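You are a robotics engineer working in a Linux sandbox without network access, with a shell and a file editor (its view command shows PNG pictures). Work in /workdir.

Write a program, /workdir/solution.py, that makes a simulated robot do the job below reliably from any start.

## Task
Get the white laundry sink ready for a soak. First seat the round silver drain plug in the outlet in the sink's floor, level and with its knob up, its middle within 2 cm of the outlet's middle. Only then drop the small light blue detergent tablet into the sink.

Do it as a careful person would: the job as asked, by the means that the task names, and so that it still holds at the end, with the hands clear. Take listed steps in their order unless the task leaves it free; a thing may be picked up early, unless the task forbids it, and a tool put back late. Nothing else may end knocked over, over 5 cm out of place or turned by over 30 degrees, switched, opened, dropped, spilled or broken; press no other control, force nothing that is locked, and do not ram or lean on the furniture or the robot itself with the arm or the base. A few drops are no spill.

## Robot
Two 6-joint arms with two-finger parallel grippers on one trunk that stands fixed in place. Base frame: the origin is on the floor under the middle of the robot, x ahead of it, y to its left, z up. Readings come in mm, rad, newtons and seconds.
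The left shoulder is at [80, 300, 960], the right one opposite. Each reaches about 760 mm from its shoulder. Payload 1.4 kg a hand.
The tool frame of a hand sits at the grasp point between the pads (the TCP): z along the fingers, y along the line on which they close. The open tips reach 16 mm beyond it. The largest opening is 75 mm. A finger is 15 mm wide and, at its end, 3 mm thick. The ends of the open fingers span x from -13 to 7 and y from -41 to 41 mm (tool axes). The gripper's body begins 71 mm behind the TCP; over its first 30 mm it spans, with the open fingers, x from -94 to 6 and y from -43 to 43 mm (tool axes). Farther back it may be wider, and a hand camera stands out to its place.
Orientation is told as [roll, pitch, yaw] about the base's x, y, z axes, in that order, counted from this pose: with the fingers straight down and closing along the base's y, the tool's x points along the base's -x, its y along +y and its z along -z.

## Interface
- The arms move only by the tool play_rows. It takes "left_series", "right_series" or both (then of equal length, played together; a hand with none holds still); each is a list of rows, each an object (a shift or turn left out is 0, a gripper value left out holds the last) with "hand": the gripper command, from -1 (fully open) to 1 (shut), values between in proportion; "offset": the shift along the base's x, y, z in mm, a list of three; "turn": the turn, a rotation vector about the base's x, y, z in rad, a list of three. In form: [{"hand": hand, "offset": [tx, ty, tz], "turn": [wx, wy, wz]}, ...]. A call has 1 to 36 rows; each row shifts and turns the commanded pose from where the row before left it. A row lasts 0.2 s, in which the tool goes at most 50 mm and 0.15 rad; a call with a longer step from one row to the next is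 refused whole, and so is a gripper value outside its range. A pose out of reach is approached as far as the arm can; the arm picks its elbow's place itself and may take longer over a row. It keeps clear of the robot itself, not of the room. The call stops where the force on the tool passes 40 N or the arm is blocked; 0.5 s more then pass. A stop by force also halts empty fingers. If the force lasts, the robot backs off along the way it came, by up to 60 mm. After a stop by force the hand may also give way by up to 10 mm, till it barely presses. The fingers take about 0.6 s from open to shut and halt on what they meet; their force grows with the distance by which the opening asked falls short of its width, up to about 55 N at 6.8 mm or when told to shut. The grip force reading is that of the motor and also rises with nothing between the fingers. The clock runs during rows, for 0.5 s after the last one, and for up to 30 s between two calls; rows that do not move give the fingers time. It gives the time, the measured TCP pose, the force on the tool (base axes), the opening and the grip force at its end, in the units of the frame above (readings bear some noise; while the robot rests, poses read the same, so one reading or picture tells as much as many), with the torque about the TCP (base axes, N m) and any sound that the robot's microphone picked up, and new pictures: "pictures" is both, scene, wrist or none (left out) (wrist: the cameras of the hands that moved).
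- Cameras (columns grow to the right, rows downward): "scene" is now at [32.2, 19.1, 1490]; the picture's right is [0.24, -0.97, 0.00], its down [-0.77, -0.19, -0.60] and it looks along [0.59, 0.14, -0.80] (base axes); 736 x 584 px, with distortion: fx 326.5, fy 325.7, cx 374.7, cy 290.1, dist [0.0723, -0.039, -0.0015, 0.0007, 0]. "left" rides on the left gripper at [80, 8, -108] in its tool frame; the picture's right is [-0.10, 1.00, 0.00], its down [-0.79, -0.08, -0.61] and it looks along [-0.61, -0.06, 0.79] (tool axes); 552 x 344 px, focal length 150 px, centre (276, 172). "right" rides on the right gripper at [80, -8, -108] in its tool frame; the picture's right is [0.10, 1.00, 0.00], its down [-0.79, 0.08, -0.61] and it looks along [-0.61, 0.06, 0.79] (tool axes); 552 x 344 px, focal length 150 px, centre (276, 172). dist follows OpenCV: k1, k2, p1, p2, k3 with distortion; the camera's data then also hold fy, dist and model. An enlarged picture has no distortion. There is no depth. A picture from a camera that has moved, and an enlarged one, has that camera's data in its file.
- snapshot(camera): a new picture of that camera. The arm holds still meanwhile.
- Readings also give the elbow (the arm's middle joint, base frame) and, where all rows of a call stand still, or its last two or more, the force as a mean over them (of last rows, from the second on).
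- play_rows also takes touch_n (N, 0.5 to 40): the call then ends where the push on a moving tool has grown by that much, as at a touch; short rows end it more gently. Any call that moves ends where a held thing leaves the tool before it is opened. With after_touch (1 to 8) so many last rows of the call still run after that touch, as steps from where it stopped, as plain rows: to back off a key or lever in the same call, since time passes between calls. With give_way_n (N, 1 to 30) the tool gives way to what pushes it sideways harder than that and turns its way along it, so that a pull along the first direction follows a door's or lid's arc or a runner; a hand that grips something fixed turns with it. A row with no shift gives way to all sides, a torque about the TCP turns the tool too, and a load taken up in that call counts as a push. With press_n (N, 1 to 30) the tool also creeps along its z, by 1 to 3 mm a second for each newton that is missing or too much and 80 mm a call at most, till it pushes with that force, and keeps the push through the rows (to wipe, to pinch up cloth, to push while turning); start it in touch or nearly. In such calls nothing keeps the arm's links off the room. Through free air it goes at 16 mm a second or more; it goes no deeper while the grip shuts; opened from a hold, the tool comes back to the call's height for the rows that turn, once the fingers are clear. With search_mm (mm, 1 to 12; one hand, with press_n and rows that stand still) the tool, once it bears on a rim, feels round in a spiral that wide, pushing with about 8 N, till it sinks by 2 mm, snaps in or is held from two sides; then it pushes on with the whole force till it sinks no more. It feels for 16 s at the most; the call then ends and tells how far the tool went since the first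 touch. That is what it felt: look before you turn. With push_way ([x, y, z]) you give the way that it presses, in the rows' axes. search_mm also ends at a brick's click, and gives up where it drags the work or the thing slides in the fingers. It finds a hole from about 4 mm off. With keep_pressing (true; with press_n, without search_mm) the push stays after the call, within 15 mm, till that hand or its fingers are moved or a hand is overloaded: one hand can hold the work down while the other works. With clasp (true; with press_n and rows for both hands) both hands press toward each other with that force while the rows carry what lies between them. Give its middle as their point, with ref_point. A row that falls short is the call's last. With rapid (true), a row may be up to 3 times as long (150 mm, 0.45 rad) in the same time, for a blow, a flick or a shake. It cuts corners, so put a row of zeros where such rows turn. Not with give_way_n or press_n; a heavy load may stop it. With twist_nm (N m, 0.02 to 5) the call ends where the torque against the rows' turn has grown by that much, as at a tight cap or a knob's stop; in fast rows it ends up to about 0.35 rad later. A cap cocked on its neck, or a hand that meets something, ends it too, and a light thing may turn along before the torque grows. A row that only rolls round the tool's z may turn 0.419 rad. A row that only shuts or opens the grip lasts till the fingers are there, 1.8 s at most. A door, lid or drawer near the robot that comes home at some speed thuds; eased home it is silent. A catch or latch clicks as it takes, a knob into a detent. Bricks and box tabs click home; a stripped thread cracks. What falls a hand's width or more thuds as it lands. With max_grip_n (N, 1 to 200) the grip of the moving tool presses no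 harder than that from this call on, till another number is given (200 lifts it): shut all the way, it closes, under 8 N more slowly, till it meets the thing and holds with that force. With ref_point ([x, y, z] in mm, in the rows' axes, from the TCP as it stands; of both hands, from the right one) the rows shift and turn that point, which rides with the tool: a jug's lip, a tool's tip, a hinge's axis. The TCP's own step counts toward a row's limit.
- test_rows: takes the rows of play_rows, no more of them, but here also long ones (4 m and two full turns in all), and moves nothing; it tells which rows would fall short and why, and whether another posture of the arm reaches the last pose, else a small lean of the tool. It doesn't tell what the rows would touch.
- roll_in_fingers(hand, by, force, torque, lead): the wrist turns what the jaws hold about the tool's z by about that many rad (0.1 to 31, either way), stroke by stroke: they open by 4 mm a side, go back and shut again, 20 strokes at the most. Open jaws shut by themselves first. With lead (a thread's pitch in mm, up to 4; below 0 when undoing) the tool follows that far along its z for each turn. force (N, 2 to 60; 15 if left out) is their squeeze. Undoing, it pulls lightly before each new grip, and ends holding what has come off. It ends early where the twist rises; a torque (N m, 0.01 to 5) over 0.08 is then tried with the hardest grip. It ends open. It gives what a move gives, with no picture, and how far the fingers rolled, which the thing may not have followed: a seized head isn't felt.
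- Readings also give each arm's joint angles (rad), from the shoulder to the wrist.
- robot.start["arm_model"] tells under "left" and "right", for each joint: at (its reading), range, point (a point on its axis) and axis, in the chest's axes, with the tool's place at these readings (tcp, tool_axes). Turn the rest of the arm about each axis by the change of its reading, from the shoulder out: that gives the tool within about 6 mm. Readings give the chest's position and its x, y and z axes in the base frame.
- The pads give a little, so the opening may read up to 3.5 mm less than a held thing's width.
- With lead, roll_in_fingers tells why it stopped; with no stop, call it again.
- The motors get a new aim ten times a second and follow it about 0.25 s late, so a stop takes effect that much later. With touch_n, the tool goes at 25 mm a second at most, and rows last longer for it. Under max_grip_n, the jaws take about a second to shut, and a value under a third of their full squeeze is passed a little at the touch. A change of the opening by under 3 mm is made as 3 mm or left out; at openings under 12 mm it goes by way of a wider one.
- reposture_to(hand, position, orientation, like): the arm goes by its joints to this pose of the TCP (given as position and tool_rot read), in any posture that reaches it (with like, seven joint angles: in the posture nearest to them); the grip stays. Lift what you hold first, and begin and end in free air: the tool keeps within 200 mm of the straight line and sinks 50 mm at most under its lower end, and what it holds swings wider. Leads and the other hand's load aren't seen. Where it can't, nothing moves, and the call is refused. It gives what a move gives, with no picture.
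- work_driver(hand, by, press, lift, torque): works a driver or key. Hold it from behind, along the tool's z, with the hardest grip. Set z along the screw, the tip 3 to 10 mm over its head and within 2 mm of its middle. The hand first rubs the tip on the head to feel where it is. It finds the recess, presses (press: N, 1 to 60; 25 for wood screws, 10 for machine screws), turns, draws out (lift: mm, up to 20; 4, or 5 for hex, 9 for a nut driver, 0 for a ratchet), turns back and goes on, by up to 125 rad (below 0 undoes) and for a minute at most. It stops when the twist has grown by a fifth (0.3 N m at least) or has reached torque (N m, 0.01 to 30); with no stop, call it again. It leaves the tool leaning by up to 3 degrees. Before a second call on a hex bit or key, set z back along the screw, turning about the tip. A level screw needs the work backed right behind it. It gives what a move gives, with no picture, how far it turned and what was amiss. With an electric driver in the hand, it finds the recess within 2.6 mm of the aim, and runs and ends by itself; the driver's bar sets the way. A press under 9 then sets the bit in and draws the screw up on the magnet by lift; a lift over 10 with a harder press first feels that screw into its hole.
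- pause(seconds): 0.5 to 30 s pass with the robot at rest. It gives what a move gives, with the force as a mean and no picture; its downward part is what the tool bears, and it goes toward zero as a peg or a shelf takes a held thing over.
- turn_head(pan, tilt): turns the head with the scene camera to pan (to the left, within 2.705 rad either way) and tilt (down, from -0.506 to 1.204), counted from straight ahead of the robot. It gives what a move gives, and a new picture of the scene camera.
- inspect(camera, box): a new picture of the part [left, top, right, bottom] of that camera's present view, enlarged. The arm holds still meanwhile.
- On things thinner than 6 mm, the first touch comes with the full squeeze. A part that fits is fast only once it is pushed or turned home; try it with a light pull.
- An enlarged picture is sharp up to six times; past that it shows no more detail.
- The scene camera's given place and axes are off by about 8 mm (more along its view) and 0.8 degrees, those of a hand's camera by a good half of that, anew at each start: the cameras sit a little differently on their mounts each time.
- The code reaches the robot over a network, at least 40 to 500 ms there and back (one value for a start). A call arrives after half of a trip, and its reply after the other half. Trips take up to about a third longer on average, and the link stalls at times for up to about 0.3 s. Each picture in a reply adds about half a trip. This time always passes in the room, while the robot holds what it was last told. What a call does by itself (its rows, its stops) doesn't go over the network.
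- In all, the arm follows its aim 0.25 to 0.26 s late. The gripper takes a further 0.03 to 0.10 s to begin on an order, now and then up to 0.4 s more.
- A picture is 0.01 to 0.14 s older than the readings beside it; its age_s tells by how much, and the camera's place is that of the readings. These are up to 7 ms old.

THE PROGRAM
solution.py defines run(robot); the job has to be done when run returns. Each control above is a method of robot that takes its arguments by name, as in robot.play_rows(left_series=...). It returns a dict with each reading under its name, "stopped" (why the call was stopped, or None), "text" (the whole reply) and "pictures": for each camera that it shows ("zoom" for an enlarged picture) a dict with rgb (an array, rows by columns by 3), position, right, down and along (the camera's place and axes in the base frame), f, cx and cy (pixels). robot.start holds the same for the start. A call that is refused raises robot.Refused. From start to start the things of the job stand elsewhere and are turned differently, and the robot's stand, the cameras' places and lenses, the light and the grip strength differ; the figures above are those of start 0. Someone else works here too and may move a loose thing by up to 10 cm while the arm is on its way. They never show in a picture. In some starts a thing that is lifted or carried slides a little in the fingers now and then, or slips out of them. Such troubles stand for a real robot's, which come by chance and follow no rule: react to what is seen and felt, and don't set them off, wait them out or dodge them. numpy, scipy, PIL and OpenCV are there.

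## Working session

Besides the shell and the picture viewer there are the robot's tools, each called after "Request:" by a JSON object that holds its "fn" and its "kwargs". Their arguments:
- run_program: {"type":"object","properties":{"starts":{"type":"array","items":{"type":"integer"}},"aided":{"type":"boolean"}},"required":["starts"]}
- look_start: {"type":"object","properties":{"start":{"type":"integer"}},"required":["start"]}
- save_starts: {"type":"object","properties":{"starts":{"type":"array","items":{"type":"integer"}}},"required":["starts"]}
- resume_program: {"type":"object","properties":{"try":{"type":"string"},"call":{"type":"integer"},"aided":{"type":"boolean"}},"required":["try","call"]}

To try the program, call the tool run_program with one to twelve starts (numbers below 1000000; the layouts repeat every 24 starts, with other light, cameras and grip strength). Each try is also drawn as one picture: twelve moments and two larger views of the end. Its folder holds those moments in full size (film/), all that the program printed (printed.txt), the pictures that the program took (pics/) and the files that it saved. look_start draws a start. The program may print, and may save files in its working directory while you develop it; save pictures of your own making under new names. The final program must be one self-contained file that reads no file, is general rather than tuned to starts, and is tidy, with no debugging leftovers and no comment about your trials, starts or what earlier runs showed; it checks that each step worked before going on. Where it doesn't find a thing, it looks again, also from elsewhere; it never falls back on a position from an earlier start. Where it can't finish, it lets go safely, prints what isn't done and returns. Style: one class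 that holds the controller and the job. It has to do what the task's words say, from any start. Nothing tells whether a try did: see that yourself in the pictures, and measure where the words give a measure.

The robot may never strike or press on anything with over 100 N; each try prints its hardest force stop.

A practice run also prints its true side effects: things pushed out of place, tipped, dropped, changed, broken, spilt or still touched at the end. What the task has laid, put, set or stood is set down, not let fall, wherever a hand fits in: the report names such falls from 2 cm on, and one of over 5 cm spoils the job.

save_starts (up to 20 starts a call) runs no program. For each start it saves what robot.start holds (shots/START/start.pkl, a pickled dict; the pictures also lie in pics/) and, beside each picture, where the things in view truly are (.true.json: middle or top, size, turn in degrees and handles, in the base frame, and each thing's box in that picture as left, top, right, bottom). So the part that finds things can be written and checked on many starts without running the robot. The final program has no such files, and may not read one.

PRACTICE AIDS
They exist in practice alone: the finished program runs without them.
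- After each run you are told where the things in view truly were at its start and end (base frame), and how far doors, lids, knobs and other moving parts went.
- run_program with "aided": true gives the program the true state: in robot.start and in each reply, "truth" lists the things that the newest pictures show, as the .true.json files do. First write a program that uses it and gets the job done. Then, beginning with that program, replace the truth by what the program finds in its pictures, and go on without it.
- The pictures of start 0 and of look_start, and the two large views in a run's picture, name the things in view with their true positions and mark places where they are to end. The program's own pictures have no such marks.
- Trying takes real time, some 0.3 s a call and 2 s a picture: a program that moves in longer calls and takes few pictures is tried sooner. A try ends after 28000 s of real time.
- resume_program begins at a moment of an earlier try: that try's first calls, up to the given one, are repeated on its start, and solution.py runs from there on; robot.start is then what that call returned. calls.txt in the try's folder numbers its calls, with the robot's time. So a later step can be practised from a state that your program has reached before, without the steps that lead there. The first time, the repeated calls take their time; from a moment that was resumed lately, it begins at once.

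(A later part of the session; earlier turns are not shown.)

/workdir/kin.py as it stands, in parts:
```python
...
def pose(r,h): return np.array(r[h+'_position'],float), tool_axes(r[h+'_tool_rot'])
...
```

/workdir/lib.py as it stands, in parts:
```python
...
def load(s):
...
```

View /workdir/pics/a.png

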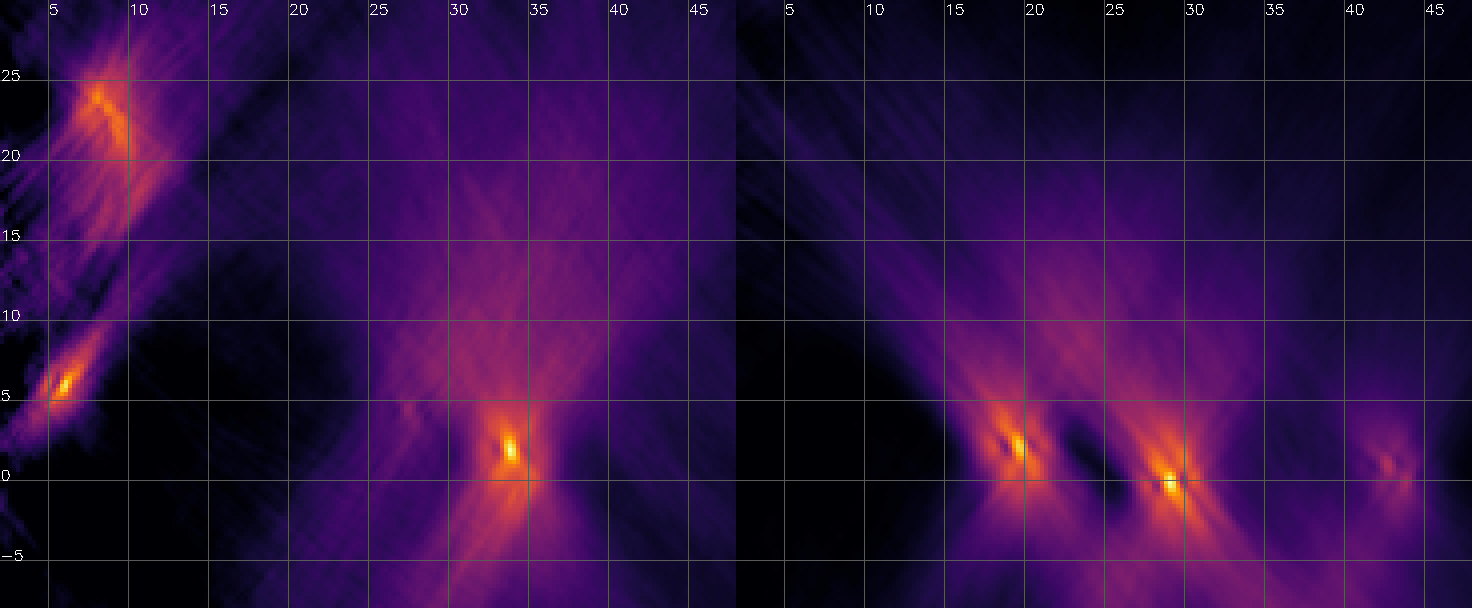

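```bash
cd /workdir; cat > vis.py <<'EOF'
from types import SimpleNamespace
import cv2, numpy as np
from scipy.optimize import least_squares
from scipy.spatial.transform import Rotation
UP = np.array([0., 0., 1.])
def unit(v):
    return v / np.linalg.norm(v, axis=-1, keepdims=True)
def grid(*axes):
    return np.stack(np.meshgrid(*axes, indexing="ij"), -1).astype(float)
def as_view(picture):
    return SimpleNamespace(rgb=picture["rgb"], origin=np.array(picture["position"], float),
                           axes=np.array([picture[k] for k in ("right", "down", "along")], float),
                           focal=picture["f"], centre=np.array([picture["cx"], picture["cy"]]))
def project(view, points):
    local = (points - view.origin) @ view.axes.T
    return view.focal * local[..., :2] / np.maximum(local[..., 2:], 1.) + view.centre
def sample(image, pixels):
    return cv2.remap(image, (pixels - .5).astype(np.float32), None, cv2.INTER_LINEAR)
def circles(*rings):
    """Points and tangents of level circles, each given as (radius, height, number of points)."""
    parts = []
    for radius, height, count in rings:
        a = np.linspace(0, 2 * np.pi, count, endpoint=False)
        parts.append(np.stack([np.c_[radius * np.cos(a), radius * np.sin(a), np.full(count, height)], np.c_[-np.sin(a), np.cos(a), 0 * a]], 1))
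    return np.concatenate(parts)
P=dict(sat=.05,c=.002,pw=.75)
def slopes(view, blur):
    grey = np.log(view.rgb.astype(np.float32).mean(2) + 12)
    band = cv2.GaussianBlur(grey, (0, 0), blur) - cv2.GaussianBlur(grey, (0, 0), 3 * blur)
    slope = np.dstack([cv2.Sobel(band, cv2.CV_32F, 1, 0), cv2.Sobel(band, cv2.CV_32F, 0, 1)]) * (blur / 8)
    return slope / (1 + np.linalg.norm(slope, axis=2, keepdims=True) / P['sat']) ** P['pw']
def outline_match(view, slope, outline, places):
    scores = []
    for part in np.array_split(places, len(places) // 4000 + 1):
        points = part[:, None] + outline[:, 0]
        pixels = project(view, points)
        way = unit(project(view, points + outline[:, 1]) - pixels)
        g = sample(slope, pixels)
        across = abs(g[..., 0] * way[..., 1] - g[..., 1] * way[..., 0])
        scores.append((np.sqrt(across + P['c']) - np.sqrt(abs((g * way).sum(-1)) + P['c'])).mean(1))
    return np.concatenate(scores)
def fit_outline(view, outline, places, count=6):
    """Best matches of the outline, starting from a 2-d grid of places; list of (score, place)"""
    depth = np.median((places - view.origin) @ view.axes[2])
    blurs = (1.4, .9, .55, .35)
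    fields = [slopes(view, max(.9, b * view.focal / depth)) for b in blurs]
    coarse = outline_match(view, fields[0], outline, places.reshape(-1, 3)).reshape(places.shape[:2])
    peaks = coarse == cv2.dilate(coarse, np.ones((5, 5)))
    found = []
    for place in places[peaks][np.argsort(-coarse[peaks])[:count]]:
        ray = place - view.origin
        side = unit(np.cross(ray, view.axes[1]))
        steps = np.array([side, unit(np.cross(ray, side)), ray / 50])
        for blur, field in zip(blurs, fields):
            tries = place + .7 * blur * grid(*[np.arange(-3, 4)] * 3).reshape(-1, 3) @ steps
            scores = outline_match(view, field, outline, tries)
            place = tries[scores.argmax()]
        found.append((scores.max(), place))
    return sorted(found, key=lambda f: -f[0])
def black_share(view, outline, place):
    grey = view.rgb.astype(np.float32).mean(2)
    around = sample(grey, project(view, place + circles((50, 0, 40))[None, :, 0]))
    return (sample(grey, project(view, place + outline[None, :, 0])) < .4 * np.percentile(around, 75)).mean()
PLUG = circles((33.8, 4, 64), (6, 8, 8), (8, 26, 8), (9.5, 23, 12))
PLUG_FACE = circles((18, 7, 20), (24, 7, 24), (29, 5, 28))
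OUTLET = circles((20.4, 2, 28), (30.2, 0, 40), (44.5, 1, 40))
OUTLET_GAP = circles((25.3, 1, 40))
EOF
cat > u2.py <<'EOF'
from vis import *
import pickle,time,sys
from kin import pose
np.set_printoptions(precision=1,suppress=True)
def area(c,hx,hy): return c+grid(np.arange(-hx,hx+1,2),np.arange(-hy,hy+1,2),[0])[:,:,0]
for run in ['005_start9','005_start10','005_start11']:
    L=dict(pickle.load(open(f'runs/{run}/log.pkl','rb')))
    T={t['name']:t for t in L['start']['truth']}
    hole=np.array(T['laundry sink plug hole']['top']); plug=np.array(T['plug']['centre'])-[0,0,13]
    for k in ['floor','a_all','a_p','b_p','c_p','d_p','e_p','g_p','a_o','b_o','c_o','d_o','e_o','g_o']:
        if k not in L: continue
        v=as_view(L[k]['pictures']['zoom']); wide=k in('floor','a_all')
        for name,M,F,c in(('p',PLUG,PLUG_FACE,plug),('o',OUTLET,OUTLET_GAP,hole)):
            if not wide and k[-1]!=name: continue
            t=time.time()
            f=fit_outline(v,M,area(hole-[30,0,0],230,260) if wide else area(c,70,70))
            print(run[-7:],k,name,' '.join(f'{s:.3f}/{black_share(v,F,p):.2f}{p-c}' for s,p in f[:3]),f'{time.time()-t:.1f}s')
EOF
python3 u2.py
```

```text
_start9 floor p 0.102/0.00[ 13.2   1.6 -11.5] 0.079/0.38[  88.    19.3 -103.3] 0.056/0.32[36.7  4.4  0.4] 0.8s
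_start9 floor o 0.085/0.55[-3.4 -1.7 16.7] 0.085/0.57[-3.9 -1.7 17.7] 0.061/0.15[-27.6  -5.1  42.9] 0.9s
_start9 a_all p 0.083/0.22[ 54.7 -11.4 -39.3] 0.080/0.01[17.5 -9.6 -6.5] 0.066/0.18[ 9.8 -3.2 40. ] 0.7s
_start9 a_all o 0.084/0.45[ 4.5 -5.7 12.3] 0.063/0.07[ 24.3 -12.5 -41.9] 0.062/0.00[-10.4  -9.9  14.5] 0.8s
_start9 a_p p 0.072/0.42[ 61.4 -11.9 -46.5] 0.070/0.40[ 52.9  -8.3 -31.5] 0.066/0.00[ 7.6 -6.  12.5] 0.2s
_start9 b_p p 0.075/0.00[  7.5 -12.   -6.3] 0.075/0.38[ 52.4  -3.7 -38.7] 0.071/0.39[ 49.   -4.5 -34.6] 0.2s
_start9 c_p p 0.084/0.01[10.7 -8.9  4.1] 0.070/0.38[ 48.8 -10.2 -14.1] 0.067/0.40[ 44.3  -9.2 -10.3] 0.2s
_start9 d_p p 0.065/0.00[ 27.7 -12.7  -9.7] 0.065/0.36[34.8 -6.3 -2.4] 0.050/0.22[39.8  4.2  3.2] 0.2s
_start9 e_p p 0.079/0.08[ 8.4 -6.7  4. ] 0.064/0.03[ 28.2 -12.9  -7.6] 0.062/0.19[ 9.7 -2.6 14.2] 0.2s
_start9 g_p p 0.078/0.39[ 57.5  -7.7 -31.6] 0.078/0.39[ 56.9  -7.6 -30.9] 0.075/0.03[13.3 -6.6 -0.3] 0.2s
_start9 a_o o 0.087/0.57[11.2 -7.4  6.5] 0.042/0.15[ 11.2 -19.8  -5.9] 0.037/0.12[-8.4  3.4 26.8] 0.2s
_start9 b_o o 0.087/0.57[  4.  -13.3   0. ] 0.086/0.57[  6.1 -13.   -2.5] 0.042/0.30[ 28.5   1.6 -36. ] 0.2s
_start9 c_o o 0.088/0.50[ 3.4 -7.5 13. ] 0.086/0.50[ 2.9 -7.3 13.3] 0.034/0.12[-4.1 -1.4  7.5] 0.2s
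_start9 d_o o 0.084/0.47[ 1.  -5.6 11.5] 0.041/0.00[ -9.6 -13.4   8.7] 0.026/0.00[-12.  -20.1   4.5] 0.2s
_start9 e_o o 0.074/0.35[-3.6 -4.6 12.8] 0.043/0.00[ -9.7 -11.7   7.6] 0.043/0.00[ -9.4 -11.8   7.5] 0.2s
_start9 g_o o 0.087/0.57[ 8.  -5.3  8.4] 0.083/0.57[ 6.  -4.9 10.6] 0.044/0.07[-8.  -5.  18.2] 0.2s
start10 floor p 0.139/0.72[ 15.6 154.5 -98.8] 0.138/0.72[ 12.7 153.8 -94. ] 0.085/0.01[-25.3  -7.9  46.8] 0.7s
start10 floor o 0.166/1.00[ 4.  -8.4  2.4] 0.052/0.00[ 114.  -160.4  -91.9] 0.042/0.03[  91.6 -152.7  -68.8] 0.9s
start10 a_all p 0.107/0.53[-75.6 175.2  -8.8] 0.096/0.47[-79.2 180.1 -16.9] 0.077/0.00[-24.4  22.1 -42.7] 0.7s
start10 a_all o 0.149/1.00[-17.7  23.1 -39. ] 0.043/0.00[  -5.5 -106.3   11.5] 0.040/0.00[  28.6 -127.   -54.3] 0.8s
start10 a_p p 0.067/0.00[-29.   28.6 -26.6] 0.020/0.00[-15.8  -5.9  22.8] 0.016/0.00[-44.5  15.1  53.1] 0.2s
start10 b_p p 0.071/0.00[ -4.1  15.3 -23.1] 0.020/0.00[75.1 34.3 -3.6] 0.018/0.00[ 63.1 -32.    3.7] 0.2s
start10 c_p p 0.033/0.39[ -8.    9.3 -14.2] 0.017/0.00[  1.4 -52.4 -10.5] 0.016/0.00[  8.3 -42.7   0.1] 0.2s
start10 d_p p 0.031/0.29[ -7.3   7.4 -14.2] 0.020/0.00[40.9  3.1  3.9] 0.016/0.17[32.4 33.5  9.2] 0.2s
start10 e_p p 0.024/0.00[  2.  -24.2   1.1] 0.022/0.00[ 56.5 -13.   -5.2] 0.021/0.01[  6.  -26.2  -2.4] 0.2s
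start10 g_p p 0.038/0.25[ -7.   14.1 -41.5] 0.024/0.00[-28.9 -26.8  -4.7] 0.018/0.00[38.8 64.6 18.2] 0.2s
start10 a_o o 0.128/1.00[-26.2  25.2 -19.3] 0.012/0.00[-41.1 -42.6  12.5] 0.010/0.00[-17.1 -49.1 -17. ] 0.2s
start10 b_o o 0.128/1.00[-7.7 16.4 -0.3] 0.017/0.00[ 47.5 -10.2   4. ] 0.016/0.00[ 81.8  14.7 -21.7] 0.2s
start10 c_o o 0.002/0.00[72.2 -4.9  7.2] 0.002/0.00[ 70.9 -13.    8.2] 0.001/0.00[79.6 26.3 -6.1] 0.2s
start10 d_o o 0.008/0.00[71.4  4.2  0.6] 0.008/0.00[ 74.1 -10.  -14.2] 0.008/0.00[ 73.5 -10.1 -13.7] 0.2s
start10 e_o o 0.011/0.00[ 72.6 -20.6 -11.5] 0.010/0.00[ 58.3 -23.9 -13. ] 0.010/0.00[ 58.3   7.4 -10.9] 0.2s
start10 g_o o 0.130/1.00[-11.9  18.3 -17.7] 0.016/0.00[ 56.2  59.3 -25. ] 0.014/0.00[ 70.   60.5 -24.6] 0.2s
start11 floor p 0.121/0.72[ 77.7  79.2 -18. ] 0.118/0.64[112.3  88.2 -75.5] 0.098/0.00[ 9.8  1.7 -6.5] 0.7s
start11 floor o 0.149/1.00[ 9.9  3.  -6.8] 0.058/0.05[-112.6  -80.6   99.7] 0.053/0.00[-46.6 -70.1  -9.2] 0.9s
start11 a_all p 0.118/0.62[ 75.4  75.5 -47.5] 0.118/0.62[ 75.4  75.5 -47.6] 0.083/0.01[ -2.3   5.3 -20. ] 0.7s
start11 a_all o 0.155/1.00[  5.5   3.2 -24.7] 0.055/0.05[-82.5 -54.5  32.9] 0.044/0.00[-80.7 -63.   11.2] 0.8s
start11 a_p p 0.064/0.01[-13.4  15.4  11.8] 0.062/0.38[51.4 73.1 -6.1] 0.019/0.06[ 8.4 23.8 -8.6] 0.2s
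start11 b_p p 0.089/0.72[ 83.4  78.1 -29.5] 0.078/0.00[-0.1  2.8 -2.6] 0.050/0.42[55.6 71.9 -4.2] 0.2s
start11 c_p p 0.077/0.00[ 9.7  0.7 -4.2] 0.056/0.83[ 92.2  72.1 -22. ] 0.020/0.01[ 50.    3.9 -21.1] 0.2s
start11 d_p p 0.081/0.03[ 9.2 -1.7 -5.3] 0.051/0.90[ 95.2  72.7 -22.6] 0.033/0.71[68.8 64.2 -8. ] 0.2s
start11 e_p p 0.047/0.90[ 94.5  70.8 -20.4] 0.044/0.92[ 83.4  72.7 -13. ] 0.039/0.53[-24.4  51.6  -0.2] 0.2s
start11 g_p p 0.069/0.10[-27.8  59.6 -10.5] 0.055/0.33[ 73.3  64.8 -25.9] 0.052/0.31[ 80.8  63.6 -30.3] 0.2s
start11 a_o o 0.144/1.00[ -1.    5.4 -10.4] 0.024/0.10[-58.6 -67.7 -21.4] 0.024/0.30[-76.5 -54.8  17.6] 0.2s
start11 b_o o 0.149/1.00[ 5.1 -1.9  1.5] 0.022/0.00[-40.8 -69.2 -26.3] 0.021/0.12[-65.1 -69.1  15.8] 0.2s
start11 c_o o 0.138/1.00[5.6 0.3 4.1] 0.025/0.20[-38.5 -74.  -14.3] 0.019/0.10[-33.  -72.3 -16.1] 0.2s
start11 d_o o 0.134/1.00[ 8.6 -1.   0.2] 0.017/0.55[-61.1 -69.8   8.1] 0.014/0.00[ 76.6  38.7 -10.6] 0.2s
start11 e_o o 0.135/1.00[ 5.8 -3.1  1.2] 0.030/0.00[75.7 -7.7 -3.3] 0.026/0.00[50.8 -3.8  9.9] 0.2s
start11 g_o o 0.144/1.00[ 2.3  4.6 -7.1] 0.012/0.00[ 66.9 -58.6   1.1] 0.012/0.00[ 55.4 -44.9  -6.1] 0.2s
```

```bash
cd /workdir; cat > u3.py <<'EOF'
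import pickle,cv2,numpy as np
rows=[]
for run in ['005_start9','005_start10','005_start11']:
    L=dict(pickle.load(open(f'runs/{run}/log.pkl','rb')))
    rows.append(np.hstack([cv2.resize(L[k]['pictures']['zoom']['rgb'],(440,274),interpolation=cv2.INTER_AREA) for k in ['a_p','c_p','d_p','e_p']]))
cv2.imwrite('pics/a.png',np.vstack(rows)[...,::-1])
EOF
python3 u3.py
```

```text
(no output)
```

View /workdir/pics/a.png

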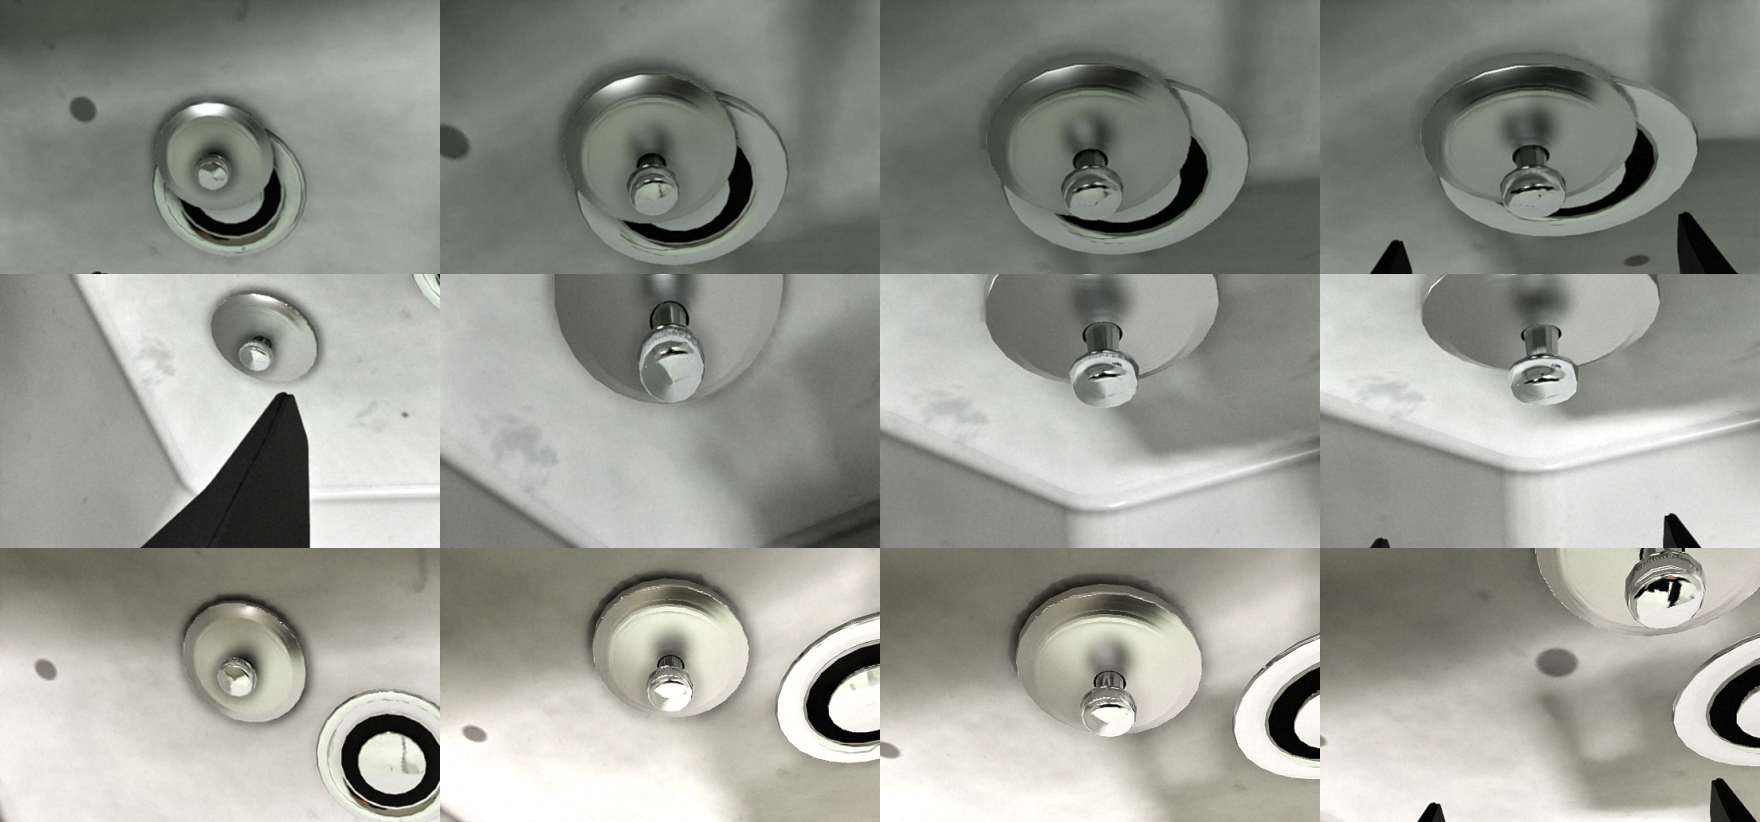

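```bash
cd /workdir; python3 - <<'EOF'
s=open('vis.py').read()
s=s[:s.index("P=dict(sat")]+'''P=dict(sat=.05,c=.002,pw=.75)
def slopes(grey, blur):
    band = cv2.GaussianBlur(grey, (0, 0), blur) - cv2.GaussianBlur(grey, (0, 0), 3 * blur)
    slope = np.dstack([cv2.Sobel(band, cv2.CV_32F, 1, 0), cv2.Sobel(band, cv2.CV_32F, 0, 1)]) * (blur / 8)
    return slope / (1 + np.linalg.norm(slope, axis=2, keepdims=True) / P['sat']) ** P['pw']
def outline_match(view, slope, outline, places):
    scores = []
    for part in np.array_split(places, len(places) // 4000 + 1):
        points = part[:, None] + outline[:, 0]
        pixels = project(view, points)
        way = unit(project(view, points + outline[:, 1]) - pixels)
        g = sample(slope, pixels)
        across = abs(g[..., 0] * way[..., 1] - g[..., 1] * way[..., 0])
        scores.append((np.sqrt(across + P['c']) - np.sqrt(abs((g * way).sum(-1)) + P['c'])).mean(1))
    return np.concatenate(scores)
def disc(radius):
    return cv2.getStructuringElement(cv2.MORPH_ELLIPSE, (2 * int(radius) + 1,) * 2)
def fit_outline(view, shape, places, count=5):
    """Best matches of the outline, starting from a 2-d grid of places; list of (score, place)"""
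    outline, fill, weight = shape
    scale = view.focal / np.median((places - view.origin) @ view.axes[2])
    grey = np.log(view.rgb.astype(np.float32).mean(2) + 12)
    black = (cv2.morphologyEx(cv2.blur(grey, (3, 3)), cv2.MORPH_BLACKHAT, np.ones((int(16 * scale) | 1,) * 2)) > .95).astype(np.float32)
    black = cv2.morphologyEx(black, cv2.MORPH_OPEN, disc(1.2 * scale))
    def scorer(blur):
        blur = max(.9, blur * scale)
        slope = slopes(grey, blur)
        if weight < 0:
            slope *= 1 - cv2.dilate(black, disc(3 * blur))[..., None]
        return lambda tries: outline_match(view, slope, outline, tries) + weight * np.concatenate([sample(black, project(view, t[:, None] + fill[:, 0])).mean(1) for t in np.array_split(tries, len(tries)//4000+1)])
    coarse = scorer(1.1)(places.reshape(-1, 3)).reshape(places.shape[:2])
    peaks = coarse == cv2.dilate(coarse, np.ones((7, 7)))
    stages = [(scorer(.6), .8, 7), (scorer(.35), .25, 4)]
    found = []
    for place in places[peaks][np.argsort(-coarse[peaks])[:count]]:
        ray = place - view.origin
        side = unit(np.cross(ray, view.axes[1]))
        steps = np.array([side, unit(np.cross(ray, side)), ray / 55])
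        for score, step, reach in stages:
            tries = place + step * grid(*[np.arange(-reach, reach + 1)] * 3).reshape(-1, 3) @ steps
            scores = score(tries)
            place = tries[scores.argmax()]
        found.append((scores.max(), place))
    return sorted(found, key=lambda f: -f[0])
PLUG = (circles((33.8, 4, 64), (6, 8, 8), (8, 26, 8), (9.5, 23, 12)), circles((18, 7, 8), (24, 7, 12), (29, 5, 12)), -.1)
OUTLET = (circles((20.4, 2, 28), (30.2, 0, 40), (44.5, 1, 40)), circles((25.3, 1, 24)), .05)
'''
open('vis.py','w').write(s)
EOF
cat > u2.py <<'EOF'
from vis import *
import pickle,time,sys
from kin import pose
np.set_printoptions(precision=0,suppress=True)
def area(c,hx,hy): return c+grid(np.arange(-hx,hx+1,2),np.arange(-hy,hy+1,2),[0])[:,:,0]
for run in ['005_start9','005_start10','005_start11']:
    L=dict(pickle.load(open(f'runs/{run}/log.pkl','rb')))
    T={t['name']:t for t in L['start']['truth']}
    hole=np.array(T['laundry sink plug hole']['top']); plug=np.array(T['plug']['centre'])-[0,0,13]
    for k in ['floor','a_all','a_p','b_p','c_p','d_p','e_p','g_p','a_o','e_o']:
        if k not in L: continue
        v=as_view(L[k]['pictures']['zoom']); wide=k in('floor','a_all')
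        for name,M,c in(('p',PLUG,plug),('o',OUTLET,hole)):
            if not wide and k[-1]!=name: continue
            t=time.time()
            f=fit_outline(v,M,area(hole-[30,0,0],230,260) if wide else area(c,70,70))
            print(run[-7:],k,name,' '.join(f'{s:.3f}{p-c}' for s,p in f[:3]))
EOF
python3 u2.py
```

```text
_start9 floor p 0.078[ 15.   2. -14.] 0.028[126.  -3.  67.] 0.028[185. 270. -31.]
_start9 floor o 0.113[ 9.  1. -4.] 0.022[-108.  214.   14.] 0.020[ -87. -204.  -11.]
_start9 a_all p 0.069[16. -9. -4.] 0.034[31. -1. 24.] 0.032[230.  -0. -50.]
_start9 a_all o 0.108[-1. -4. 25.] 0.076[-15.  -3.  39.] 0.025[207. -90. -35.]
_start9 a_p p 0.060[18. -9. -8.] 0.018[ 39.   5. -18.] 0.015[ 36. -14.   6.]
_start9 b_p p 0.062[ 10. -12. -12.] 0.021[13. -7. 23.] 0.021[ 22. -10.  19.]
_start9 c_p p 0.061[ 32. -16. -18.] 0.017[35.  1. 12.] 0.015[ 53. -22.  -1.]
_start9 d_p p 0.061[ 34. -16. -14.] 0.023[56. -6. -3.] 0.023[ 73. -12. -14.]
_start9 e_p p 0.056[ 39. -20. -16.] 0.054[ 25. -15.  -5.] 0.037[ 78. -11. -14.]
_start9 g_p p 0.053[ 37. -13. -33.] 0.021[14. -3. 36.] 0.018[ 57. -23. -24.]
_start9 a_o o 0.114[11. -7.  7.] 0.018[ 39. -40.  18.] 0.013[ 32. -47.  16.]
_start9 e_o o 0.088[-1. -5. 11.] 0.035[-10.  -3.   7.] 0.031[45.  4. 19.]
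start10 floor p 0.081[ 6. -9.  0.] 0.029[ -57.   75. -112.] 0.029[ 52. 131.  75.]
start10 floor o 0.216[ 3. -9.  4.] 0.053[ 119. -163.  -99.] 0.026[146. 239. -27.]
start10 a_all p 0.076[-26.  24. -39.] 0.046[-80. 176.  -2.] 0.030[-10.  -9.  11.]
start10 a_all o 0.199[-17.  23. -40.] 0.043[  -6. -106.   13.] 0.025[ 145. -156.    5.]
start10 a_p p 0.072[-19.  18. -53.] 0.022[-27.   2.  31.] 0.019[-15.  -6.  22.]
start10 b_p p 0.066[ -1.  17. -25.] 0.024[ 97.  31. -22.] 0.018[ 64. -32.   3.]
start10 c_p p 0.040[ -3.   7. -19.] 0.017[  5. -53. -11.] 0.016[  9. -43.  -0.]
start10 d_p p 0.028[ 62. -34.  -8.] 0.028[ 76. -41. -15.] 0.023[31.  0. 11.]
start10 e_p p 0.032[ 27. -12.   3.] 0.031[ 57. -30.  -9.] 0.025[  2. -24.   1.]
start10 g_p p 0.044[-14.  19. -30.] 0.030[ 49. -18. -16.] 0.030[ 49. -19. -16.]
start10 a_o o 0.171[-19.  23. -37.] 0.013[-41. -42.  13.] 0.012[-15. -44.  -7.]
start10 e_o o 0.012[ 55.   4. -13.] 0.011[ 57. -12.  -7.] 0.011[ 40. -14.  -3.]
start11 floor p 0.082[ 49.   7. -69.] 0.026[164. 270.  74.] 0.025[176.  71.  48.]
start11 floor o 0.199[ 9.  3. -4.] 0.059[-112.  -81.   98.] 0.058[-111.  -81.   97.]
start11 a_all p 0.083[ -3.   6. -19.] 0.041[51. 85. 13.] 0.027[240.  76. -53.]
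start11 a_all o 0.205[  6.   3. -25.] 0.055[-83. -54.  33.] 0.019[ 157. -239.  -38.]
start11 a_p p 0.076[ -4.   8. -13.] 0.014[  0.  66. -50.] 0.013[ 69.   0. -27.]
start11 b_p p 0.073[ 0.  3. -3.] 0.021[-9. 17. 35.] 0.016[ 62.  74. -18.]
start11 c_p p 0.075[10.  1. -4.] 0.021[44. 70. 22.] 0.017[  6.  65. -14.]
start11 d_p p 0.082[ 3.  1. -0.] 0.015[  5.  63. -13.] 0.013[59. 64.  3.]
start11 e_p p 0.039[-25.  52.  -0.] 0.021[38. 68. 16.] 0.020[  7.  66. -14.]
start11 g_p p 0.065[-26.  59. -15.] 0.013[15. 17. -3.] 0.012[ 36.   9. -39.]
start11 a_o o 0.194[ -1.   5. -10.] 0.026[-68. -61.  -4.] 0.011[-15. -63.  15.]
start11 e_o o 0.185[ 7. -3.  0.] 0.035[ 90. -24. -13.] 0.027[85. -9. -8.]
```

```bash
cd /workdir; python3 - <<'EOF'
s=open('vis.py').read()
s=s.replace("def scorer(blur):","def scorer(blur,mask=False):").replace("if weight < 0:","if weight < 0 and mask:").replace("scorer(1.1)","scorer(1.1,True)")
s=s.replace("circles((33.8, 4, 64), (6, 8, 8), (8, 26, 8), (9.5, 23, 12))","circles((33.8, 4, 64), (27.5, 6.4, 16), (6, 8, 12), (8, 26, 12), (9.5, 23, 12))")
open('vis.py','w').write(s)
EOF
python3 u2.py | grep ' p '
```

```text
_start9 floor p 0.092[ 15.   2. -14.] 0.027[161.   4.  23.] 0.025[-19. -67. -45.]
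_start9 a_all p 0.080[13. -9.  2.] 0.030[210.   3. -11.] 0.029[230.  -0. -50.]
_start9 a_p p 0.071[13. -8.  2.] 0.031[ 8. 12. 50.] 0.024[ 43. -18.  -6.]
_start9 b_p p 0.070[  7. -12.  -5.] 0.023[11. -6. 23.] 0.020[ 22. -10.  19.]
_start9 c_p p 0.076[10. -9.  6.] 0.026[ 36. -11.   9.] 0.024[ 41. -18.   4.]
_start9 d_p p 0.080[ 8. -7.  5.] 0.047[ 3. -5.  8.] 0.031[35.  6.  7.]
_start9 e_p p 0.069[ 6. -6.  6.] 0.069[ 7. -6.  5.] 0.029[44.  0.  2.]
_start9 g_p p 0.067[13. -7. -0.] 0.027[ 50. -17. -12.] 0.024[ 61.  -7. -34.]
start10 floor p 0.083[  3. -10.   4.] 0.028[ -57.   75. -112.] 0.028[ 49. 130.  79.]
start10 a_all p 0.069[-40.  35.  -9.] 0.029[ 18. 186.  43.] 0.027[63.  8. 26.]
start10 a_p p 0.067[-26.  25. -36.] 0.025[ 88. -10. -28.] 0.017[ 23. -36. -26.]
start10 b_p p 0.066[  3.  14. -29.] 0.017[61. 36.  7.] 0.016[ 57. -30.   7.]
start10 c_p p 0.039[ -4.   8. -19.] 0.016[  1. -53. -11.] 0.015[  9. -43.  -0.]
start10 d_p p 0.028[-12.   9. -14.] 0.027[ 62. -33.  -7.] 0.025[ 39. -20.   4.]
start10 e_p p 0.029[ 28. -15.   2.] 0.029[ 63. -33. -11.] 0.025[-26.  16.  -5.]
start10 g_p p 0.039[-15.  21. -27.] 0.022[-19. -33. -13.] 0.022[ 49. -19. -16.]
start11 floor p 0.093[12.  2. -9.] 0.026[ 304.   97. -113.] 0.025[  46. -118.  -90.]
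start11 a_all p 0.079[ -2.   6. -18.] 0.027[240.  76. -53.] 0.025[ 224. -157.  -36.]
start11 a_p p 0.075[ -4.   8. -13.] 0.012[ -7.  70. -29.] 0.011[39. 27. 39.]
start11 b_p p 0.074[ 3.  3. -7.] 0.021[-7. 14. 32.] 0.019[39. 66. 29.]
start11 c_p p 0.073[ 9.  1. -4.] 0.023[64. 69. -5.] 0.015[  7.  66. -13.]
start11 d_p p 0.078[ 8. -1. -4.] 0.014[63. 62.  3.] 0.014[-2. 66. -2.]
start11 e_p p 0.041[-25.  52.  -0.] 0.018[  8.  66. -14.] 0.017[ 0. 55. -7.]
start11 g_p p 0.067[-28.  60. -10.] 0.012[-42.  43.  -5.] 0.011[ 25.  14. -16.]
```

```bash
cd /workdir; cat > u4.py <<'EOF'
from vis import *
import pickle
from kin import pose
np.set_printoptions(precision=1,suppress=True)
ims=[]
for run in ['005_start9','005_start10','005_start11']:
    L=dict(pickle.load(open(f'runs/{run}/log.pkl','rb')))
    row=[]
    for k,rk,h in(('c_tips','c','left'),('r_tips','r','right')):
        v=as_view(L[k]['pictures']['zoom']); Pp,R=pose(L[rk],h); row.append(v.rgb)
        o=R.T@(v.origin-Pp); A=v.axes@R
        if h=='right': continue
        g=cv2.GaussianBlur(v.rgb.mean(2),(0,0),1); dark=(g<.45*np.median(g)).astype(np.uint8)
        n,lab,st,_=cv2.connectedComponentsWithStats(dark)
        fs=sorted([i for i in range(1,n) if st[i,1]+st[i,3]>=344 and st[i,4]>3000],key=lambda i:st[i,0])
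        if len(fs)!=2: print('skip'); continue
        ray=lambda u:np.r_[(np.array(u)-v.centre)/v.focal,1]@A
        ap=[]
        for i in fs:
            y=st[i,1]; ap.append([np.nonzero(lab[y+2]==i)[0].mean()+.5,y])
        tips=np.array([[7,-38.7,16.5],[7,38.7,16.5]])
        f=least_squares(lambda m:np.r_[np.concatenate([np.cross(unit(ray(a)),t-o-m) for a,t in zip(ap,tips)]),m*.01],np.zeros(3)); o2=o+f.x
        print(run,'cam',o,'mount',f.x,L[rk][h+'_opening'])
        for s,i in zip((-1,1),fs):
            inner=[];outer=[]
            for y in range(st[i,1]+10,344,36):
                xs=np.nonzero(lab[y]==i)[0]; a,b=xs.min(),xs.max()+1
                xi,xo=(b,a) if s<0 else (a,b)
                r=ray([xi,y+.5]); inner.append(o2+r*(s*37.5-o2[1])/r[1])
                r=ray([xo,y+.5]); outer.append(o2+r*(7-o2[0])/r[0])
            print(' in ',*inner); print(' out',*outer)
    row+= [L['r_t']['pictures']['zoom']['rgb'],L['r2_t']['pictures']['zoom']['rgb']]
    ims.append(np.hstack([cv2.resize(r,(440,274),interpolation=cv2.INTER_AREA) for r in row]))
cv2.imwrite('pics/a.png',np.vstack(ims)[...,::-1])
EOF
python3 u4.py
```

```text
005_start9 cam [  79.9    7.9 -108.1] mount [ 0.4 -1.9  8.7] 75.0
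 in  [  3.4 -37.5  16.7] [ -5.4 -37.5  14.9] [-11.  -37.5   8.8] [-16.6 -37.5   2.9] [-21.5 -37.5  -3.3]
 out [  7.  -40.1  11.8] [  7.  -42.2  -0.3] [  7.  -44.5 -10.8] [  7.  -46.4 -20. ] [  7.  -43.5 -28.6]
 in  [-10.4  37.5  41.4] [-20.8  37.5  39.9] [-26.4  37.5  31.6] [-31.9  37.5  23.5] [-36.2  37.5  14.8] [-40.4  37.5   6.6]
 out [ 7.  41.6 12.8] [ 7.  38.   0.4] [  7.   40.9 -11.1] [  7.   45.1 -21.1] [  7.   44.  -29.3] [  7.   41.4 -36.4]
005_start10 cam [  80.     8.4 -107.6] mount [ 1.   4.1 -2. ] 75.0
 in  [  3.9 -37.5  16.8] [ -5.5 -37.5  15.2] [-11.6 -37.5   8.9] [-17.1 -37.5   2.1] [-22.  -37.5  -5. ]
 out [  7.  -40.8  12.5] [  7.  -43.1  -1.1] [  7.  -46.  -12.7] [  7.  -42.4 -23.5] [  7.  -39.3 -32.9]
 in  [ 2.5 37.5 19.6] [-6.4 37.5 17.7] [-12.2  37.5  11.1] [-17.8  37.5   4.6] [-22.4  37.5  -2.8] [-25.9  37.5 -10.8]
 out [ 7.  40.1 11.5] [ 7.  42.8 -3.1] [  7.   46.3 -15.6] [  7.   51.1 -26.4] [  7.   52.  -35.4] [  7.   49.4 -43. ]
005_start11 cam [  75.3    7.9 -107.1] mount [11.6 -0.7 -2.4] 74.9
 in  [  3.  -37.5  17.7] [ -6.1 -37.5  15.1] [-12.1 -37.5   8.4] [-18.  -37.5   1.9] [-22.6 -37.5  -5.7]
 out [  7.  -40.7  12.3] [  7.  -43.1  -1. ] [  7.  -46.1 -12.4] [  7.  -49.9 -22.4] [  7.  -46.8 -31.8]
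 in  [ 3.4 37.5 18. ] [-5.9 37.5 16.4] [-11.8  37.5   9.8] [-17.6  37.5   3.4] [-21.7  37.5  -4.6] [-25.5  37.5 -12.2]
 out [ 7.  40.5 11.8] [ 7.  43.2 -2.4] [  7.   46.6 -14.7] [  7.   51.4 -25.5] [  7.   48.5 -34.1] [  7.   45.8 -41.8]
```

View /workdir/pics/a.png

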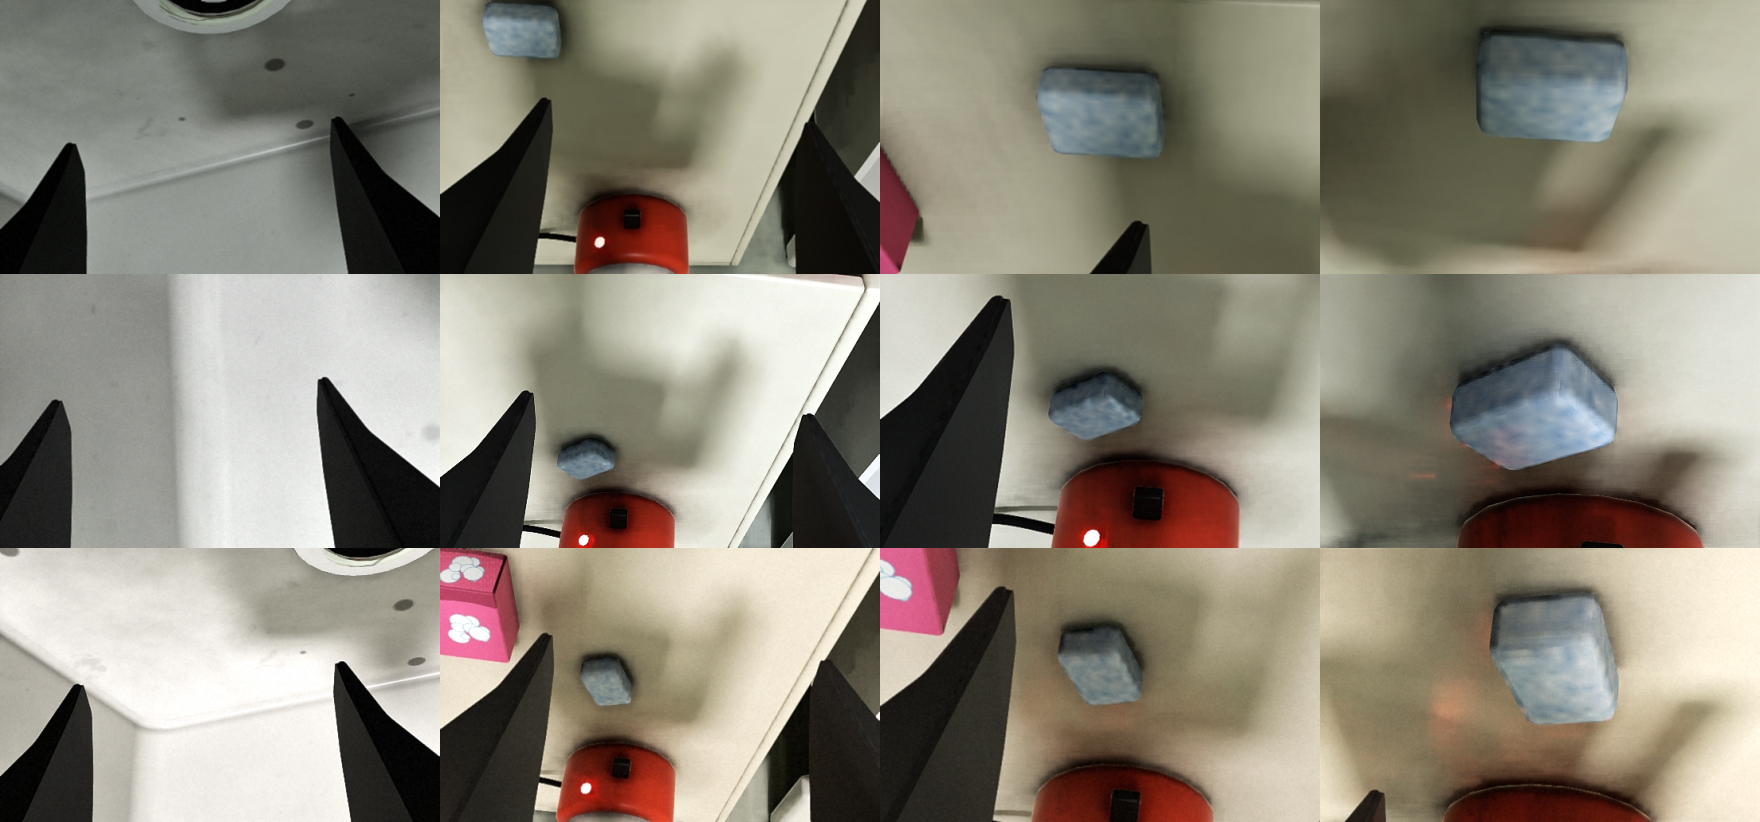

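```bash
cd /workdir; cat >> vis.py <<'EOF'
def polyline(corners, spacing=1.5):
    corners = np.array(corners, float); parts = []
    for a, b in zip(corners, corners[1:]):
        count = int(np.linalg.norm(b - a) / spacing) + 1
        parts.append(np.stack([a + np.outer((np.arange(count) + .5) / count, b - a), np.tile(unit(b - a), (count, 1))], 1))
    return np.concatenate(parts)
FINGER = polyline([(-17, 37.5, 2.5), (-6, 37.5, 15.8), (7, 37.5, 16.5), (7, 40, 16.5), (7, 43, -1.5), (7, 46, -12)])
FINGERS = np.concatenate([FINGER, FINGER * [1, -1, 1]])
def on_level(view, pixels, height):
    rays = np.c_[(pixels - view.centre) / view.focal, np.ones(len(pixels))] @ view.axes
    return view.origin + rays * ((height - view.origin[2]) / np.minimum(rays[:, 2:], -1e-6))
def yawed(yaw):
    return Rotation.from_euler("z", yaw).as_matrix()
TABLET = np.array([36., 26., 16.]); ROUND = 2.5
def fit_tablet(view, contour, guess):
    a = np.linspace(0, 2 * np.pi, 32, endpoint=False); ways = np.array([np.cos(a), np.sin(a)])
    extent = ((contour + .5) @ ways).max(0) + .3
    corners = grid(*[[-1, 1]] * 3).reshape(-1, 3) * (TABLET / 2 - ROUND)
    def misfit(x):
        scale = view.focal / ((x[:3] - view.origin) @ view.axes[2])
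        return ((project(view, x[:3] + corners @ yawed(x[3]).T) @ ways).max(0) - extent) / scale + ROUND
    best = min((least_squares(misfit, np.r_[guess, yaw], x_scale=[1, 1, 1, .05], loss="soft_l1") for yaw in np.arange(4) * np.pi / 4), key=lambda f: f.cost)
    return np.sqrt(np.mean(best.fun ** 2)), best.x[:3], best.x[3]
def tablets(view, height):
    rgb = cv2.GaussianBlur(view.rgb.astype(np.float32), (0, 0), 1.) + 25
    blue = np.log(rgb[..., 2] / rgb[..., 0]) - 2*np.maximum(np.log(rgb[..., 0] / rgb[..., 1]) - .1, 0)
    blue -= np.median(blue)
    found = []
    for level in (.08, .13, .2):
        mask = cv2.morphologyEx((blue > level).astype(np.uint8), cv2.MORPH_OPEN, disc(2))
        for contour in cv2.findContours(mask, cv2.RETR_EXTERNAL, cv2.CHAIN_APPROX_NONE)[0]:
            contour = contour[:, 0]
            guess = on_level(view, contour.mean(0)[None], height)[0]
            scale = view.focal / ((guess - view.origin) @ view.axes[2])
            if 300 < cv2.contourArea(contour) / scale ** 2 < 2500:
                found.append((level,*fit_tablet(view, contour, guess)))
    return found, blue
EOF
cat > u5.py <<'EOF'
from vis import *
import pickle,time
from kin import pose
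np.set_printoptions(precision=1,suppress=True)
ims=[]
for run in ['005_start9','005_start10','005_start11']:
    L=dict(pickle.load(open(f'runs/{run}/log.pkl','rb')))
    for k,rk,h in(('c_tips','c','left'),('a_all','a','left'),('r_tips','r','right')):
        v=as_view(L[k]['pictures']['zoom']); Pp,R=pose(L[rk],h)
        ray=unit(Pp-v.origin); a=unit(np.cross(ray,R[:,1]))
        f=fit_outline(v,(FINGERS@R.T,FINGERS,0),Pp+grid(np.arange(-16,17),np.arange(-16,17))@np.array([a,R[:,1]]),3)
        print(run,k,*[f'{s:.3f}{R.T@(Pp-p)}' for s,p in f[:2]])
    T={t['name']:t for t in L['r2']['truth']}['detergent tablet']; row=[]
    for k in('r_tips','r_t','r2_t'):
        v=as_view(L[k]['pictures']['zoom']); f,b=tablets(v,868)
        print('  ',k,*[f'{l}:{e:.2f}{p-T["centre"]}{(np.degrees(y)-T["yaw"]+90)%180-90:.0f}' for l,e,p,y in f])
        row.append(cv2.applyColorMap(np.clip((b+.1)*400,0,255).astype(np.uint8),cv2.COLORMAP_TURBO))
    ims.append(np.hstack(row))
cv2.imwrite('pics/a.png',np.vstack(ims))
EOF
python3 u5.py
```

```text
005_start9 c_tips 0.177[ 5.9  1.1 -0.6] 0.142[4.1 0.4 7.8]
005_start9 a_all 0.154[ 6.7  1.1 -0.1] 0.047[ 5.   5.9 22.8]
005_start9 r_tips 0.154[ 2.  -1.9 -5.8] 0.074[10.3 -1.3 -0.2]
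   r_tips 0.08:6.58[165.7 175.5   8.1]-67 0.08:4.65[-44.6  18.1 119. ]68 0.08:4.44[-52.3 134.2 109.6]-62 0.08:0.30[  5.7  -4.  -18.8]5 0.13:0.31[  8.6  -5.1 -22.1]5 0.2:0.31[ 12.8  -6.7 -26.7]5
   r_t 0.08:0.27[  6.1  -4.1 -19.2]6 0.13:0.28[  7.8  -4.7 -21.1]6 0.2:0.25[ 10.3  -5.6 -23.8]5
   r2_t 0.08:0.50[  9.9   0.7 -21.2]4 0.13:0.51[ 11.3   0.7 -22.1]4 0.2:0.54[ 13.4   0.9 -23.5]4
005_start10 c_tips 0.192[ 1.9  4.5 -3.5] 0.124[-0.3  4.1  5.5]
005_start10 a_all 0.160[ 2.3  4.3 -3.2] 0.037[-8.   8.   6.5]
005_start10 r_tips 0.163[1.8 0.4 4. ] 0.160[1.8 0.3 3.8]
   r_tips 0.08:3.31[ 78.7 139.5   9.2]55 0.08:0.35[ 16.8  -4.4 -12.8]-3 0.08:4.54[-170.2  106.5  109. ]77 0.13:0.40[ 22.1  -5.1 -16.1]-3 0.2:0.51[ 32.1  -6.3 -22.2]-3
   r_t 0.08:0.45[ 12.   -3.9 -10.2]-3 0.13:0.28[ 16.4  -4.4 -12.8]-2 0.2:0.32[ 21.3  -5.  -15.8]-2
   r2_t 0.08:0.40[ 6.2 -2.1 -3.9]-4 0.13:0.35[ 7.7 -2.  -4.6]-3 0.2:0.62[ 9.4 -2.  -5.6]-3
005_start11 c_tips 0.197[12.1 -0.6 -3.4] 0.194[12.3 -0.6 -3.7]
005_start11 a_all 0.165[ 6.  -0.6 -3.5] 0.164[ 5.9 -0.5 -3.8]
005_start11 r_tips 0.158[-5.6 -3.1 -1. ] 0.124[-6.9 -2.9  4.4]
   r_tips 0.08:3.71[128.7 169.9  13.9]-11 0.08:0.29[ 12.3  -1.8 -19.8]-3 0.13:0.36[ 19.8  -2.5 -25.2]-3 0.2:1.02[ 51.3  -4.9 -47.4]-6
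   r_t 0.08:4.38[-114.3   59.5   92.3]-15 0.08:4.54[-120.7  -24.6  101. ]-46 0.08:3.80[  2.  -79.7  -6.7]-48 0.08:0.21[  7.6  -1.5 -16.9]-3 0.13:0.18[ 11.1  -1.9 -19.4]-3 0.2:0.21[ 18.2  -2.5 -24.4]-3
   r2_t 0.08:0.35[ 4.   3.7 -9.6]-2 0.08:3.43[-63.4  20.9  37.3]1 0.13:0.25[  5.6   3.7 -10.5]-2 0.2:0.27[  7.6   3.8 -11.8]-2
```

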